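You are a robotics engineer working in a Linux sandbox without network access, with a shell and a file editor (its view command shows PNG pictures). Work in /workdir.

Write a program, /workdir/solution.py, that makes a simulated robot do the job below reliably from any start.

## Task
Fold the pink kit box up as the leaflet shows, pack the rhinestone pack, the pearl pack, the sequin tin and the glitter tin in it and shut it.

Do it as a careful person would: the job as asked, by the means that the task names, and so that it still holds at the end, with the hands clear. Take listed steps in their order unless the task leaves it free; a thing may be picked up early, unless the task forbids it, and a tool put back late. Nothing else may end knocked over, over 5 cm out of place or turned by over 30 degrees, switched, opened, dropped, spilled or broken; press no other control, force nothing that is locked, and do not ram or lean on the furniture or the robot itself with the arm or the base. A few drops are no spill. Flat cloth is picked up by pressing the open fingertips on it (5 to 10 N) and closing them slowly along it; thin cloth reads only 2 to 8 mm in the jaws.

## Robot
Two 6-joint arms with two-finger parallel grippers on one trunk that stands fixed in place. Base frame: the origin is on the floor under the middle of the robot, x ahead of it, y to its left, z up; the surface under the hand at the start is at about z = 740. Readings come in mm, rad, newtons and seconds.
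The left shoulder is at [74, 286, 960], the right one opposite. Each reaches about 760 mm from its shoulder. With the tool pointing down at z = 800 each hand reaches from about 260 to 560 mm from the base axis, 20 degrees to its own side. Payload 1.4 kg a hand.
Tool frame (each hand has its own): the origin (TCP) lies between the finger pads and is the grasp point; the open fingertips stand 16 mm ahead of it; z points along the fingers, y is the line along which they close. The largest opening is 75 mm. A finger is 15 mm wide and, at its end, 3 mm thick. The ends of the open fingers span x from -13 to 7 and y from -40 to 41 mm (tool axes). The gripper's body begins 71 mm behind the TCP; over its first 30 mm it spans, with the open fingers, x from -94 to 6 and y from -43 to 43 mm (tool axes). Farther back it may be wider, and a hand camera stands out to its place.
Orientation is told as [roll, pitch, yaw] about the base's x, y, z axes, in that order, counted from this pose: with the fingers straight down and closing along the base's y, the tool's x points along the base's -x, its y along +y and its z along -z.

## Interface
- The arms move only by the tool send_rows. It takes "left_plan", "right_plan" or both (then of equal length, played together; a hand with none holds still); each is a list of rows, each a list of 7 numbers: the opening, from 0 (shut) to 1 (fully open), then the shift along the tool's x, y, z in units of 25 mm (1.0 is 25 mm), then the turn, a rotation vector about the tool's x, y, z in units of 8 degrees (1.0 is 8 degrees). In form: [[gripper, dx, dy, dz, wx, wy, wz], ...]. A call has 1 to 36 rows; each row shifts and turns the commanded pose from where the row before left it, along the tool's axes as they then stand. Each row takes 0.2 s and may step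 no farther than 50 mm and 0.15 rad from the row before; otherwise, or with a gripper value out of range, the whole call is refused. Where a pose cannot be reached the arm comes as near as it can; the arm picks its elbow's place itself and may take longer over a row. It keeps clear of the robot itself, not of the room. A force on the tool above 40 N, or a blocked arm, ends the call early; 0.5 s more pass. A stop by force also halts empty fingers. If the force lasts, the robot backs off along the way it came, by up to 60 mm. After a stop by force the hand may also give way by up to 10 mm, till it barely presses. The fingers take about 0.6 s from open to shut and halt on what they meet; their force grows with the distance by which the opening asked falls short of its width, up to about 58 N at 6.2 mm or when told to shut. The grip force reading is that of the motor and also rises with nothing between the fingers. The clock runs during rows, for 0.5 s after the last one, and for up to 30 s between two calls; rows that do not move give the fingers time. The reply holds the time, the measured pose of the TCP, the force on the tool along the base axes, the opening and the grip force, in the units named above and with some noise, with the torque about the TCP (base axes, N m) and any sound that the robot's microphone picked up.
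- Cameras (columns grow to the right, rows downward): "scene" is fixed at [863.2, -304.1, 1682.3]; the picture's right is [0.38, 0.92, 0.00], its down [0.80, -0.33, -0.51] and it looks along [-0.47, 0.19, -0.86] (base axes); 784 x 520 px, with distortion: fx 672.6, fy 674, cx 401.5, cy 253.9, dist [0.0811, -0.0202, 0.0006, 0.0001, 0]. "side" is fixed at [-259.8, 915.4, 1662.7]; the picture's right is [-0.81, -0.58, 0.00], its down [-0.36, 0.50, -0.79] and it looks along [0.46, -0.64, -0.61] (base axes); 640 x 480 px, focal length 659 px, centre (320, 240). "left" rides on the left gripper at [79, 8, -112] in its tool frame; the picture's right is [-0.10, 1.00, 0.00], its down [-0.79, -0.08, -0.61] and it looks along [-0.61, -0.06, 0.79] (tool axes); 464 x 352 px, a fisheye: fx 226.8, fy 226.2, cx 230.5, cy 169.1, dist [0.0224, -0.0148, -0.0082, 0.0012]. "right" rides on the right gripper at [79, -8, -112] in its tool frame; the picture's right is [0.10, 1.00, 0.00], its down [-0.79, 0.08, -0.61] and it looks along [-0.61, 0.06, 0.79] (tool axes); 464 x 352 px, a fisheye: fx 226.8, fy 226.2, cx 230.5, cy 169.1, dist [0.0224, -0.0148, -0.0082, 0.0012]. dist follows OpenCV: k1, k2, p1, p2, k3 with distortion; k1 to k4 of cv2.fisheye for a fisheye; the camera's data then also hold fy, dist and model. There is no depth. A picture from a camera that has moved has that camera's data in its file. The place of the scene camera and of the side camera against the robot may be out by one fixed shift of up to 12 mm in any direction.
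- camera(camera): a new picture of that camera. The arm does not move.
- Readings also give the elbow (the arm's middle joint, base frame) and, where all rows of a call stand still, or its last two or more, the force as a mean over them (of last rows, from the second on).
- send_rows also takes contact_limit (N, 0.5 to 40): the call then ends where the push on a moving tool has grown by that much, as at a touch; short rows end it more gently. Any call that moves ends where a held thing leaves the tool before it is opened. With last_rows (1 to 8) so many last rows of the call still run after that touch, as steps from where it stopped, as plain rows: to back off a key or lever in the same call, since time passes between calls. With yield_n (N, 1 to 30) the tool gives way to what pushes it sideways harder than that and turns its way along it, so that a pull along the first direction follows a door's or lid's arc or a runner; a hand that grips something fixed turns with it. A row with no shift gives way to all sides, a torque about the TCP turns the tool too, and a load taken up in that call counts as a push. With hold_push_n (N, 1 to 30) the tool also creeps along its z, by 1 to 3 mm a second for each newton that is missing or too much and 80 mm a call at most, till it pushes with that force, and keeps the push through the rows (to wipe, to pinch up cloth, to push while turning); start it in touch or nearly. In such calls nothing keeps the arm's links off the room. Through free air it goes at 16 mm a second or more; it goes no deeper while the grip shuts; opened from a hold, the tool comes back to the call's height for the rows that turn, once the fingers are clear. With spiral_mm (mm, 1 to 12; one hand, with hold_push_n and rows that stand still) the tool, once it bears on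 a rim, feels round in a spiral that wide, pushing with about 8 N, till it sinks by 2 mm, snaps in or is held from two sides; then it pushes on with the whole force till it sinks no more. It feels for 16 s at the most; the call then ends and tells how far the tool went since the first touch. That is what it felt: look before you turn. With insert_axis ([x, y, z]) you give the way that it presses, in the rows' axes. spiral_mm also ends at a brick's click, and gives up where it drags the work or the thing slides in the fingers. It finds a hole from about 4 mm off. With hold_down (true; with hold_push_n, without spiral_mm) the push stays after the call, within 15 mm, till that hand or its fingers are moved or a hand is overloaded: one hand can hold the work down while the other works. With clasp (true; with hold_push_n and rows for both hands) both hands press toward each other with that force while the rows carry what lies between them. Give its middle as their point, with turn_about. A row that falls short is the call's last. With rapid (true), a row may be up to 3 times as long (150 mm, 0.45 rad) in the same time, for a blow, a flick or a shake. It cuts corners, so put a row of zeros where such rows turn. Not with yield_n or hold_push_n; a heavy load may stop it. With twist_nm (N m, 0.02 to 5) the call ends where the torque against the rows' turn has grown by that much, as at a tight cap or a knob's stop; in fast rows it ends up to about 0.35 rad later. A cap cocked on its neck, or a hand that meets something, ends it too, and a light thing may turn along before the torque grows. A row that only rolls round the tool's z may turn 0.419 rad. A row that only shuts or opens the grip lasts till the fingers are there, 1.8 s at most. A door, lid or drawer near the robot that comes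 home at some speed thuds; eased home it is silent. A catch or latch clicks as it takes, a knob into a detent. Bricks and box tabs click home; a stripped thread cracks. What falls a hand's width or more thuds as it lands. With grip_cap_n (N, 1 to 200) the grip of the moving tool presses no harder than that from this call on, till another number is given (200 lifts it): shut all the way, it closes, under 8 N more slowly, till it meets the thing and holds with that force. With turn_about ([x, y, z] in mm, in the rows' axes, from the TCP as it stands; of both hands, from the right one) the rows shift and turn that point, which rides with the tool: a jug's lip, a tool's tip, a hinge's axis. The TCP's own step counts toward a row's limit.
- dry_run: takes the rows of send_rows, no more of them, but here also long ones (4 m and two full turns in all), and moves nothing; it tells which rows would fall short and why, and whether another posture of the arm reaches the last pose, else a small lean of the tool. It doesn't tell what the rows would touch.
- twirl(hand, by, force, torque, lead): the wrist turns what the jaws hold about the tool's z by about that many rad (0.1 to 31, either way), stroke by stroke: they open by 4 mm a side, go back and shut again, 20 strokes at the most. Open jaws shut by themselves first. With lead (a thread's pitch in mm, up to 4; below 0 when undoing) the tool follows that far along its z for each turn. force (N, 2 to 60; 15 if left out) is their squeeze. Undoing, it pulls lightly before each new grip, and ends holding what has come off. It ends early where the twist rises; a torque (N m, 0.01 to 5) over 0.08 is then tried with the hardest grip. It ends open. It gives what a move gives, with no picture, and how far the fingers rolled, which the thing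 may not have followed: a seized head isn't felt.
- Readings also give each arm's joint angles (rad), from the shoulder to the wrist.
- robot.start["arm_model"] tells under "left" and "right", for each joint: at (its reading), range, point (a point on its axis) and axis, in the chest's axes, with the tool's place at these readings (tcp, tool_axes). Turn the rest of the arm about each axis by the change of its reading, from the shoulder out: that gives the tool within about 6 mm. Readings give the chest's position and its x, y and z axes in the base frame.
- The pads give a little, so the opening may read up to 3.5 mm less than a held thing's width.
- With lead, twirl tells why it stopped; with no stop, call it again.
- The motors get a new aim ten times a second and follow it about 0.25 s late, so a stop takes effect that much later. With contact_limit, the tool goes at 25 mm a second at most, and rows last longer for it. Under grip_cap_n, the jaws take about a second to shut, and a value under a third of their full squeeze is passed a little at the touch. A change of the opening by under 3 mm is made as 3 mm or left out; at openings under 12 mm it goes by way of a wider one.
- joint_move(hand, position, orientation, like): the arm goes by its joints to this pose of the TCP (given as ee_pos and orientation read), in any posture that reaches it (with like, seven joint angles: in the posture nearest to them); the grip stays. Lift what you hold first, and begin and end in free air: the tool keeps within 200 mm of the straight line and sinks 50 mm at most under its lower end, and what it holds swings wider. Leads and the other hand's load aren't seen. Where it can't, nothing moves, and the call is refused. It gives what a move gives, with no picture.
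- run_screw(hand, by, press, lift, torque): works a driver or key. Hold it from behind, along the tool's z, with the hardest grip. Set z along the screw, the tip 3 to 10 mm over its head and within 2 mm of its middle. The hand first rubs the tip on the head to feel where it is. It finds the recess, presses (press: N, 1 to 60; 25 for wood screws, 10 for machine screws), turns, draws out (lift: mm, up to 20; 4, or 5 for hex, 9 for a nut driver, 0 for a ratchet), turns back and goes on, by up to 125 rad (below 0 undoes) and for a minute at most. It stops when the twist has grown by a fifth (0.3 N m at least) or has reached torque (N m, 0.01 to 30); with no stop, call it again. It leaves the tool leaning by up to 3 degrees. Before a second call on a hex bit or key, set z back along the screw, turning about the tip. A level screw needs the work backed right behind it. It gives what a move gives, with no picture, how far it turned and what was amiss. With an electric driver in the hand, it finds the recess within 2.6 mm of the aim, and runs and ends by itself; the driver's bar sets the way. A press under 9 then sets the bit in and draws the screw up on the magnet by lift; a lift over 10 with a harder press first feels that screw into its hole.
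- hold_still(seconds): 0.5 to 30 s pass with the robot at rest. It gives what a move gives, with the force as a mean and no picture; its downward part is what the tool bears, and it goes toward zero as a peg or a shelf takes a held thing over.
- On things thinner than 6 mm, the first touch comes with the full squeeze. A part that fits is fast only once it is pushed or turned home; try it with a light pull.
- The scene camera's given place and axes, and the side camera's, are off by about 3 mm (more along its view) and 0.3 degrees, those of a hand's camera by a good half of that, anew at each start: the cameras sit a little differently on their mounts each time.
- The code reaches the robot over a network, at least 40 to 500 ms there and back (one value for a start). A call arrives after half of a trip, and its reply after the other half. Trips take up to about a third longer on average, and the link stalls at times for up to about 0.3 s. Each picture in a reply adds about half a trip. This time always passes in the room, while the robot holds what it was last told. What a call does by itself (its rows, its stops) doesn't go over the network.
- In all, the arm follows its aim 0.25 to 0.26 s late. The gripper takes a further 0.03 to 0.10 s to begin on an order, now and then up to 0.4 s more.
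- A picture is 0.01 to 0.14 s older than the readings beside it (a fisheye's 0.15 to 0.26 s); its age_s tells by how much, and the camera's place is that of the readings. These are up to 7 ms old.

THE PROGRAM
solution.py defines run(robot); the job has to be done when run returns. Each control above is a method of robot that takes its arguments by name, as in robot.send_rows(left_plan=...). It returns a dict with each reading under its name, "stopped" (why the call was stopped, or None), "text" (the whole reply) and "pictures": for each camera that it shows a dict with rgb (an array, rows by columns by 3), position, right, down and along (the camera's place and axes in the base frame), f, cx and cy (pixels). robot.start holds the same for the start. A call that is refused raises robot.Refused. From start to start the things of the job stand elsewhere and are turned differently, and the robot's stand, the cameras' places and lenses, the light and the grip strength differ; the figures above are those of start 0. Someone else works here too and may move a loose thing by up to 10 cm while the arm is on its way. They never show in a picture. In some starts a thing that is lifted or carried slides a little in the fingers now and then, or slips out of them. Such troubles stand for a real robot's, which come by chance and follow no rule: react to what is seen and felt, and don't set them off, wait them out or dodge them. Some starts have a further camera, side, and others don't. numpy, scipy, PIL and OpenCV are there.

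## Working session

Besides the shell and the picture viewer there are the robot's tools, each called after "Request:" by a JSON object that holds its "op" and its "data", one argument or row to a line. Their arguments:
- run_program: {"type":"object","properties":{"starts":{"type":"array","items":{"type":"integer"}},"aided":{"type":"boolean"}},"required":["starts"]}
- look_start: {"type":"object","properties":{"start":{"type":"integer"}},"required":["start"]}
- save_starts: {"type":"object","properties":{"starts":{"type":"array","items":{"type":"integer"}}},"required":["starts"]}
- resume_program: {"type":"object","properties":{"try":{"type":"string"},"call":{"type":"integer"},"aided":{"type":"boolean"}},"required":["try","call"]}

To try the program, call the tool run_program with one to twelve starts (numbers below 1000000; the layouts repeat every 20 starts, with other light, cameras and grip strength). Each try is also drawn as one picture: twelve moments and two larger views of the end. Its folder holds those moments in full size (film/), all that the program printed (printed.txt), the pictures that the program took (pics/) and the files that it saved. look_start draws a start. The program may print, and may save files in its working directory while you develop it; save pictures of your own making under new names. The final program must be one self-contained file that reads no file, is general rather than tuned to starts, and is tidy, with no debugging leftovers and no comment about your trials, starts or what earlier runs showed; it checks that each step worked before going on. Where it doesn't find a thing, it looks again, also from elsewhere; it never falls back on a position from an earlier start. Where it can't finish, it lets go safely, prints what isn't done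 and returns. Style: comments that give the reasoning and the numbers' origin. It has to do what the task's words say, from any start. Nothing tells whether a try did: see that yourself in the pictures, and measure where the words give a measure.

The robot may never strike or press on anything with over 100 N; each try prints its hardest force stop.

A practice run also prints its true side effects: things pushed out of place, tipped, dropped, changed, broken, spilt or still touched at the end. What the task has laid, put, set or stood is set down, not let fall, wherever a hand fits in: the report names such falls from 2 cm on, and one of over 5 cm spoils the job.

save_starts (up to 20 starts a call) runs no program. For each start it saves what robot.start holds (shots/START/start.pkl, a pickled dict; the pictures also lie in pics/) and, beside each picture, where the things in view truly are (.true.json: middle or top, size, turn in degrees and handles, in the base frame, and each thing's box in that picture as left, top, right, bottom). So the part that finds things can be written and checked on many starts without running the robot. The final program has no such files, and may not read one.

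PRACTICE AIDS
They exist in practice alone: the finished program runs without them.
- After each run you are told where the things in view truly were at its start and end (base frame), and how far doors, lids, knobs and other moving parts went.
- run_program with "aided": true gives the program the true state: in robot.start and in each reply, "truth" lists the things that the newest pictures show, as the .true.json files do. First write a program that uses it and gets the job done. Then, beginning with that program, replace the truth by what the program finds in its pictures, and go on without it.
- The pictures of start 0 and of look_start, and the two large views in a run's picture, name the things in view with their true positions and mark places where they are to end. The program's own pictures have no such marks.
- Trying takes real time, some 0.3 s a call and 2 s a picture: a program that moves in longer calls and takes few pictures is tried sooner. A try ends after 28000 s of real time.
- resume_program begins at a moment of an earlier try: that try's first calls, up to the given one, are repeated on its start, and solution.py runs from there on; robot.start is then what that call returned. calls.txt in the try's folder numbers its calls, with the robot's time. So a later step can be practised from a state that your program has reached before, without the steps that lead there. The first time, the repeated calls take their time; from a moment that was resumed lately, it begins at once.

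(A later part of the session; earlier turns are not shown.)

```bash
cd /workdir; cat src/12_pack* src/13_shut*
```

```text
# ---------------------------------------------------------------- packing

FLOOR = LEVEL + 1.5
SLOTS = [(u, 2 + v) for u, v in itertools.product((-31, 31), (34, -34))]  # quarters of the box's floor
PAD = np.array([-4, 0, 9])  # in tool axes, the middle of the part of a pad that gets beside a thing


def plan_pack(rig, box, thing):
    """A pack is taken across its 42 mm. The hand leans only about the jaws' line, alike at both ends, so it stays level."""
    middle, ways = thing.T[:3, 3], []
    taken = [other.in_box[:2, 3] for other in rig.things if other.in_box is not None]
    slots = np.array([slot for slot in SLOTS if all(np.linalg.norm(slot - at) > 45 for at in taken)] or SLOTS, float)
    turns = np.arange(0, 360, 30) if thing.round else heading(thing.T[:3, 1]) + np.array([0, 180])
    pick, place, by, slot = grid(turns, heading(box.T[:3, 0]) + np.arange(0, 360, 90),
                                 [0, -10, 10, -20, 20, -30, 30], np.arange(len(slots)))

    def held_at(point, yaw, level):
        """The fingertips' lowest corner is at this level."""
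        R = lean(yaw, yaw, by)
        p = point - R @ PAD
        p[:, 2] = level - np.minimum((R @ [5, 0, 16])[:, 2], (R @ [-10, 0, 16])[:, 2])
        return pose(R, p)

    # The fingertips stay 3.5 mm above whatever lies under them.
    jaws = np.array([np.r_[polar(32, yaw + 90), 0] for yaw in pick])
    over_board = np.maximum(inside(rig.board, middle + jaws), inside(rig.board, middle - jaws)) > -14
    bottom = middle[2] - 9
    level = np.maximum(bottom, np.where(over_board, LEVEL - 1.5, 0)) + 3.5
    grasp = held_at(middle, pick, level)
    put = held_at(app(box.T, np.pad(slots[slot], ((0, 0), (0, 1)))), place, FLOOR + level - bottom)
    # The far slots are filled first, and the packs lie lengthwise, which leaves room for the fingers between the rows.
    crosswise = abs(np.sin(np.radians(place - heading(box.T[:3, 1]))))
    cost = 0.35 * abs(by) + 2 * (level - bottom - 3.5) + 6 * crosswise * (not thing.round) - 0.03 * slots[slot] @ [0.5, 1]
    for arm in rig.arms:
        inward = (arm.foot - middle) * [1, 1, 0]  # far out, the hand can rise only by drawing in
        above = 65 * Z + unit(inward) * np.clip(np.linalg.norm(inward) - 490, 0, 45)
        G = np.stack([shift(above) @ grasp, grasp, put, shift(68 * Z) @ put, shift(22 * Z) @ grasp], 1)
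        # A hand that is already above it had better stay as it is turned.
        there = (np.linalg.norm(G[:, 0, :3, 3] - arm.goal[:3, 3], axis=1) < 25) & (G[:, 0, :3, 0] @ arm.goal[:3, 0] > 0.98)
        ways += rig.ways(arm, G, cost - 8 * there, 2 * thing.half[0] + 3, [box], [], but=[thing.name])[:1]
    return best(ways, f"pack the {thing.name}")


def draw_nearer(rig, thing):
    """A thing that lies where it cannot be taken level is slid 90 mm closer, under the shut fingertips."""
    middle, ways = thing.T[:3, 3], []
    for arm in rig.arms:
        R, _, by = leans(arm, middle, np.arange(-60, 61, 30), [0, 15, 30, 42])
        i, aside = grid(np.arange(len(R)), [0, -25, 25, -50, 50])
        pull = spin(2, np.radians(heading(arm.foot - middle) + aside)) @ (90 * X)
        G = np.stack([standing(R[i], middle + t * pull + z * Z) for t, z in ((0.3, 55), (0, 17), (0, 9), (1, 9), (1, 65))], 1)
        way_free = rig.card_room(rig.box, middle + pull[:, None] * np.linspace(0.4, 1, 4)[:, None], np.full(4, 32), [thing.name])
        cost = 0.2 * by[i] + 0.1 * abs(aside) + 5 * short(way_free, 5) + 2 * short(inside(rig.board, middle + pull), 35)
        ways += rig.ways(arm, G, cost, 0, [rig.box], [], but=[thing.name])[:1]
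    way = best(ways, f"reach the {thing.name}")
    rig.park(rig.other(way.arm))
    rig.travel(way.arm, way.poses[0], 0)
    way.arm.to(way.poses[1], 12).to(way.poses[2], 4).to(push=-5 * Z).to(way.poses[3], 6).to(push=0 * Z).to(way.poses[4], 12)
    thing.T = None
    rig.play()


def is_packed(rig, thing):
    """Flat on the box's floor, and far enough from its walls to let the lid's wings and flap by."""
    corners = app(inv(rig.box.T) @ thing.T, thing.corners)
    return bool((np.abs(corners[:, :2] - [0, 6]) < [70, 73]).all())


def pick(rig, thing, way):
    """Finds the thing again from just above it, takes it and lifts it. Returns the way that it then goes."""
    for _ in tries(4, f"the {thing.name} keeps moving"):
        rig.park(rig.other(way.arm))
        rig.travel(way.arm, way.poses[0], 75)
        if not thing.find([rig.view(way.arm.hand)], rig.board, rig.box):
            find_thing(rig, thing)
        way = plan_pack(rig, rig.box, thing)
        distance, angle = gap(way.arm.goal, way.poses[0])
        if distance < 15 and angle < 0.6:
            break
    arm = way.arm
    arm.to(way.poses[0], 10, grip=64, rows=2).to(way.poses[4], 12).to(way.poses[1], 6).to()
    rig.play()
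    arm.to(grip=0, rows=7)
    rig.play(grip_cap_n=20)
    if arm.width < 12:
        raise Failed(f"the {thing.name} was missed")
    return way


def carry(rig, thing, way):
    """Sets the thing down in its slot, or back where it was if the way there fails. It is never dropped."""
    arm, in_hand = way.arm, inv(way.poses[1]) @ thing.T
    thing.T = None
    for above, down in ((way.poses[3], way.poses[2]), (way.poses[0], way.poses[1])):
        try:
            rig.travel(arm, above, floor=840)
            arm.to(shift(14 * Z) @ down, 10).to(down, 4, -4 * Z).to(rows=2)
            rig.play()
            break
        except Slipped:
            raise
        except Failed as trouble:
            print("putting it back:", trouble)
            arm.cancel()
    thing.T = arm.pose @ in_hand
    arm.to(push=0 * Z, grip=arm.width + 1).to(grip=min(75, max(arm.width, 2 * thing.half[0]) + 9), rows=3).to(above, 12)
    rig.play(grip_cap_n=200)


def pack(rig, name):
    thing = next(thing for thing in rig.things if thing.name == name)

    def plan(box):
        return plan_pack(rig, box, thing)

    for _ in tries(6, f"the {thing.name} is not packed"):
        with rig.recovering():
            find_thing(rig, thing)
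            if choose_site(rig, plan, (380, 30), 25)[0] > 70:
                draw_nearer(rig, thing)
                find_thing(rig, thing)
            way = pick(rig, thing, bring(rig, plan, (380, 30), 25))
            carry(rig, thing, way)
            if thing.find(rig.look([rig.view(way.arm.hand)]), rig.board, rig.box) and is_packed(rig, thing):
                thing.in_box = inv(rig.box.T) @ thing.T
                return


# ---------------------------------------------------------------- shutting

LID_FLAPS = ["lid flap", "left lid wing", "right lid wing"]
LID = carried("back wall")
TRAY = [name for name in NAMES if name not in LID]
LID_STATES = [{"back wall": wall, "lid": lid} for wall, lid in zip(*grid(np.arange(0, 91, 6.0), np.arange(0, 97, 6.0)))]
WALL, LID_LENGTH, BOX_LENGTH = 53, 163.5, 173


def behind_lid(angle, radius):
    """x and z, from the back wall's crease, of a fingertip behind the lid. Up to 90 degrees the wall turns, then the lid."""
    if angle <= 90:
        return polar(radius + WALL, angle) + polar(5, angle - 90)
    return polar(radius, angle) + [4 * math.sin(math.radians(angle)), WALL - 1.5 * math.cos(math.radians(angle))]


def straddle(ajar):
    """The open jaws with the inner fingertip on the lid and the outer one behind the back wall, 12 mm below its top."""
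    outer, along = np.array([3.5, WALL - 12]), polar(1, 180 - ajar)
    p = polar(1.5, 90 - ajar) + [0, WALL] - outer
    p = p + along * (math.sqrt((p @ along) ** 2 - p @ p + 75 ** 2) - p @ along)
    return *(outer + p), heading(-p), 75


def on_flap(ajar, flap):
    """x and z, from the front wall's crease, of the shut fingertips on the flap's face, 27 mm down it."""
    return (polar(LID_LENGTH, ajar) + polar(27, ajar - flap) + polar(1.5, ajar - flap + 90)) + [2.5 - BOX_LENGTH, WALL - 1.5]


def lid_path():
    """In under the lid's end, up behind it and down with it, the fingers leaning so that only their tips touch."""
    path = [(255, 130, -52, 0), (250, 22, -52, 0), (195, 22, -52, 0), (180, 40, -52, 0)]
    path += [(*behind_lid(angle, np.interp(angle, [90, 136], [120, 58])), np.interp(angle, [45, 80, 110, 142], [-52, -42, -42, -28]), 0)
             for angle in range(22, 143, 6)]
    return path + [(*behind_lid(142, 58), tilt, 75) for tilt in (-28, -44)] + [straddle(ajar) for ajar in (36, 32, 26, 20, 16, 12, 0)]


def tuck_path(flap):
    """The flap is pushed in past the front wall by its face; its edge would stick on a finger."""
    points = ([on_flap(32, flap) + [28, 25]] + [on_flap(32, angle) for angle in np.linspace(flap - 15, 110, 6)]
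              + [on_flap(ajar, 110) for ajar in (26, 20, 16, 12)] + [on_flap(12, 110) + [50, 15]])
    return [(*point, -35, 0) for point in points]


def front_grips(rig, arm, box):
    """Ways to tip the tray up by its front wall, and then to hook a fingertip over that wall, clear of the lid's flap."""
    F, (flip, roll) = box.crease("front wall"), grid([1, -1], ROLLS)
    grip, hook = jaws_at(F, 0, flip, roll, 0, 0, -3.5, 30), jaws_at(F, 0, flip, roll, -35, 10, -5, 55)
    G = np.stack([grip @ shift(-45 * Z), grip, rolled(box.T, -88, 13) @ grip, shift(18 * Z) @ hook, hook], 1)
    return rig.ways(arm, G, 0.2 * abs(roll), 28, [box], [], but=FRONT + EARS[2:] + ["base"], push=15)


def plan_shut(rig, box):
    """The arm on the lid's side brings the lid over. The other one holds the tray and then tucks the flap in."""
    arm = min(rig.arms, key=lambda arm: np.linalg.norm(arm.foot - app(box.T, [0, 300, 0])))
    other = rig.other(arm)
    way = best(along_crease(rig, arm, box, "back wall", lid_path(), 0, NAMES, push=6), "bring the lid over")
    holder = best(front_grips(rig, other, box), "hold the tray")
    tucker = best(along_crease(rig, other, box, "front wall", tuck_path(box.angles["lid flap"]), 0, NAMES), "tuck the flap in")
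    clear = min(rig.mutual(arm, way.q[:-6], 75, holder.q[-1], 10).min(), rig.mutual(arm, way.q[-5:-1], 75, tucker.q[-5:-1], 0).min())
    if clear < 5:
        raise Failed("the arms would meet over the lid")
    return way._replace(score=0.5 * (way.score + holder.score + tucker.score) + 0.4 * short(clear, 30), holder=holder)


def bring_lid_over(rig, way):
    """Leaves the lid some 36 degrees ajar, held down by the inner fingertip, with the outer one behind the back wall."""
    arm, holder, hold = way.arm, way.holder.arm, way.holder.poses
    flat = app(rig.box.frames()["lid"], [0, 303, 0])[2] < LEVEL + 42
    rig.park(arm)
    if flat:
        rig.grip(way.holder)
        holder.to(hold[2], 4)
        rig.play()
    rig.travel(arm, way.poses[0], 0, floor=900)
    arm.to(way.poses[1], 15).to(way.poses[2], 10)
    rig.play()
    if flat:
        holder.to(hold[1], 4).to(grip=24, rows=3).to(hold[0], 15)
        rig.play()
    else:
        rig.travel(holder, hold[0], 24)
    rig.look([rig.view(holder.hand)], only=TRAY)  # the tray shifts as it is put down
    hold, F = best(front_grips(rig, holder, rig.box), "hold the tray").poses, rig.box.crease("back wall")
    holder.to(hold[3], 15, grip=10).to(hold[4], 4, -3 * Z).to(push=-15 * Z)
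    rig.play()
    for x, z, tilt, width in lid_path()[3:-6]:
        arm.to(jaws_at(F, 0, *way.choice, tilt, width, x, z), 12 if width == 0 else 8, grip=width, rows=1 if width == 0 else 5)
    rig.box = rig.box.folded({"back wall": 90, "lid": 51})
    rig.play()
    away = -rig.box.T[:3, 1]
    holder.to(push=0 * Z).to(shift(15 * away + 10 * Z) @ hold[4], 8).to(shift(60 * away + 30 * Z) @ hold[4], 20, grip=0)
    holder.to(shift(90 * away + 70 * Z) @ hold[4], 15)
    rig.play()


def tuck(rig, way):
    """The flap is held in, past upright, until its edge is below the front wall's top; then it rubs down that wall."""
    arm, tucker = way.arm, rig.other(way.arm)
    F = rig.box.crease("back wall")
    lid = [jaws_at(F, 0, *way.choice, tilt, width, x, z) for x, z, tilt, width in lid_path()[-6:]]
    arm.touch = app(inv(lid[0]), app(F, [straddle(32)[0], 0, straddle(32)[1]]))
    arm.to(lid[0], 4, -2 * Z)
    rig.play()
    rig.box = rig.box.folded({"lid": 54})
    rig.look([rig.view(tucker.hand)], any_angle("lid", 44, 64), any_angle("lid flap", 40, 90))
    push = best(along_crease(rig, tucker, rig.box, "front wall", tuck_path(rig.box.angles["lid flap"]), 0, NAMES), "tuck the flap in").poses
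    inward = rig.box.T[:3, 1]
    tucker.to(push[0], 12).to(push[1], 6)
    for G, force in zip(push[2:7], (0, 1.5, 2.5, 3.5, 4)):
        tucker.to(G, 4, force * inward)
    rig.play()
    for G, beside in zip(lid[1:], push[7:-1]):
        arm.to(G, 4, -4 * Z, rows=5)
        tucker.to(beside, 4, rows=5)
        rig.play()
    tucker.to(push[-1], 8, 0 * Z)
    rig.play()
    arm.to(lid[-1], 3, -12 * Z)
    rig.play()
    rig.wait(8)
    arm.to(push=0 * Z).to(shift(70 * Z + 5 * inward) @ arm.goal, 8).to(shift(40 * Z + 90 * inward) @ arm.goal, 20)
    rig.box = rig.box.folded({"back wall": 89, "lid": 92, "lid flap": 86})
    rig.play()


def is_shut(box):
    return box.angles["back wall"] > 80 and box.angles["back wall"] + box.angles["lid"] > 174


def shut(rig):
    for tried in tries(4, "the lid does not stay shut"):
        with rig.recovering():
            rig.park(*rig.arms)
            rig.look([], LID_STATES)
            if tried:
                offset = rig.box.T[:3, :3] @ [-60, -130, 230]
                rig.look([rig.peer(app(rig.box.T, [0, -50, 50]), offset)], LID_STATES)
                if is_shut(rig.box):
                    return
            way = bring(rig, lambda box: plan_shut(rig, box))
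            bring_lid_over(rig, way)
            tuck(rig, way)


# ---------------------------------------------------------------- the job

STEPS = ([("finding the blank", get_ready), ("the sides", raise_sides), ("the ears", fold_ears),
          ("the front wall", raise_front), ("the inner wall", lock_front)]
         + [(f"the {name}", functools.partial(raise_flap, name=name)) for name in LID_FLAPS]
         + [(f"packing the {thing.name}", functools.partial(pack, name=thing.name)) for thing in kit()]
         + [("shutting the lid", shut)])


def run(robot):
    rig = Rig(robot)
    for i, (what, step) in enumerate(STEPS):
        try:
            step(rig)
        except Failed as trouble:
            rig.let_go()
            print(f"Gave up: {trouble}. Not done: {', '.join(what for what, _ in STEPS[i:])}.")
            break
        print("Done:", what)
    with contextlib.suppress(Failed):
        rig.park(*rig.arms)
```

```bash
cd /workdir && sed -n '/MARK packing the rhine/,$p' runs/050_start24/log.txt | grep -v KEY | cut -c1-150 | sed 's/true:.*//' | cut -d']' -f2- | awk '{printf "%s |", $0} END {print ""}'
```

```text
 MARK packing the rhinestone pack  | L82 find_th (391,44,38) e(-0,-1,-1) | find rhine find_t [581. 151. 758.] e[-2.  0. -0.] 1 |  plan pack: l 6 | find rhine pick [584. 153. 758.] e[ 1.  2. -0.] -1 | L83 pack (391,44,38) e(-0,-2,-1) | find rhine pack [382. 100. 761.] e[ 0.  1. -0.] -1 | L84 find_th (391,44,38) e(-0,-1,-1) | find rhine find_t [382. 100. 761.] e[-0.  1. -0.] 2 |  plan pack: l -2 | find rhine pick [382. 100. 761.] e[-1.  1. -0.] -1 | L85 pack (391,45,39) e(0,-1,-0) | find rhine pack [392.  92. 761.] e[-0.  0. -0.] -0 | MARK packing the pearl pack  | L86 find_th (391,44,38) e(-0,-1,-1) | find pearl find_t [660.  74. 758.] e[-2. -0.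 -0.] -2 | L87 find_th (391,44,38) e(-0,-1,-1) | find pearl find_t [581. 105. 758.] e[-2. -0. -0.] -1 |  plan pack: l 10 | find pearl pick [583. 101. 758.] e[-0. -4. -0.] -1 | L88 pack (391,44,39) e(0,-1,-0) | find pearl pack [332.  62. 761.] e[-3.  0. -0.] 3 | L89 find_th (391,44,38) e(-0,-1,-1) | find pearl find_t [333.  63. 761.] e[-2.  1. -0.] 3 |  plan pack: r 3 | find pearl pick [332.  63. 761.] e[-2.  1. -0.] 2 | L90 pack (391,45,38) e(-1,-1,-1) | find pearl pack [344.  44. 761.] e[-1. -1. -0.] 2 | MARK packing the sequin tin  | L91 find_th (391,45,38) e(-1,-1,-1) | find sequi find_t [ 550. -165.  754.] e[-2.  1. -2.] -59 |  plan pack: r 12 | find sequi pick [ 637. -222.  749.] e[ 1. -3. -0.] 88 | find sequi pick [ 642. -221.  749.] e[ 7. -2. -0.] 87 | L92 pack (391,45,38) e(-1,-1,-1) | find sequi pack [381.   4. 761.] e[-0. -1. -0.] -48 | MARK packing the glitter tin  | L93 find_th (391,45,38) e(-1,-1,-1) | find glitt find_t [675. -43. 755.] e[-0. -1. -1.] -27 | L94 find_th (391,45,38) e(-1,-1,-1) | find glitt find_t [676. -45. 755.] e[-0. -1.  0.] -58 | letting go: no arm can pack the glitter tin | L95 find_th (391,45,38) e(-1,-1,-1) | find glitt find_t [676. -45. 755.] e[-0. -1.  0.] -42 | L96 find_th (391,45,38) e(-1,-1,-1) | find glitt find_t [676. -48. 754.] e[-1. -0. -1.] -38 | letting go: no arm can pack the glitter tin | L97 find_th (391,45,38) e(-1,-1,-1) | find glitt find_t [676. -48. 754.] e[-1. -0. -1.] -40 | L98 find_th (391,45,38) e(-1,-1,-1) | find glitt find_t [678. -50. 754.] e[-1. -0. -0.] 11 | letting go: no arm can pack the glitter tin | L99 find_th (391,45,38) e(-1,-1,-1) | find glitt find_t [678. -50. 754.] e[-1. -0. -0.] -35 | L100 find_th (391,45,38) e(-1,-1,-1) | find glitt find_t [693. -72. 749.] e[-2.  0.  0.] -47 | letting go: no arm can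 pack the glitter tin | L101 find_th (391,45,38) e(-1,-1,-1) | find glitt find_t [693. -72. 749.] e[-2.  0.  0.] -48 | L102 find_th (391,45,38) e(-1,-1,-1) | find glitt find_t [656. -80. 749.] e[-2.  1.  0.] 15 | letting go: no arm can pack the glitter tin | L103 find_th (391,45,38) e(-1,-1,-1) | find glitt find_t [656. -80. 750.] e[-2.  1.  1.] 15 | L104 find_th (391,45,38) e(-1,-1,-1) | find glitt find_t [ 656. -102.  749.] e[-2.  1. -0.] -23 | letting go: no arm can pack the glitter tin | GAVE UP the glitter tin is not packed | MARK end  |
```

```bash
cd /workdir && ls && wc -l src/* && cat mk.sh
```

```text
__pycache__
a1.py
a10.py
a11.py
a2.py
a3.py
a4.py
a5.py
a6.py
a7.py
a8.py
a9.py
arm.py
arm_old.py
b1.py
b2.py
b3.py
b4.py
b5.py
box.py
cal19.pkl
caldata.pkl
cam.py
camc.py
dev.py
dev0.py
dev2.py
dev3.py
dev4.py
devw.py
e1.py
e10.py
e11.py
e12.py
e13.py
e14.py
e15.py
e16.py
e17.py
e18.py
e19.py
e2.py
e20.py
e21.py
e3.py
e4.py
e5.py
e6.py
e7.py
e8.py
e9.py
ea.py
ed.py
final.py
flat.py
geo.py
head.py
jl.py
kin.py
lib.py
lib0.py
lk.py
log.txt
lv.py
mk.sh
mock.py
mock2.py
mock3.py
mock_all.txt
p1.py
p2.py
p3.py
pics
pn.py
pv.py
rf.py
rl.py
ro.py
runs
rw.py
see.py
sh.py
shots
solution.py
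src
start0
t1.py
t2.py
t3.py
t4.py
t5.py
tab.py
tr.py
v
vt.py
x1.py
x2.py
x3.py
x4.py
    19 src/00_head.py
   137 src/01_geo.py
   247 src/02_arm.py
    47 src/03_cam.py
    73 src/04_box.py
   207 src/05_see.py
   135 src/06_find.py
   259 src/07_rig.py
    79 src/08_start.py
   106 src/09_drag.py
   197 src/10_flaps.py
   273 src/11_front.py
   128 src/12_pack.py
   166 src/13_shut.py
  2073 total
#!/bin/bash
# usage: mk.sh [extra.py|-] [checkpoint.pkl ...] ; UNTIL='step name' ; mk.sh final -> clean program
cat src/*.py > final.py
if [ "$1" = final ]; then cp final.py solution.py; else
cat final.py devw.py > solution.py
[ -n "$1" -a "$1" != - ] && cat $1 >> solution.py
shift
if [ -n "$1" ]; then echo "CK=[" >> solution.py; for c in "$@"; do echo "'$(base64 -w0 $c)'," >> solution.py; done; echo "]" >> solution.py; fi
[ -n "$UNTIL" ] && echo "UNTIL='$UNTIL'" >> solution.py
fi
python3 -m py_compile solution.py
```

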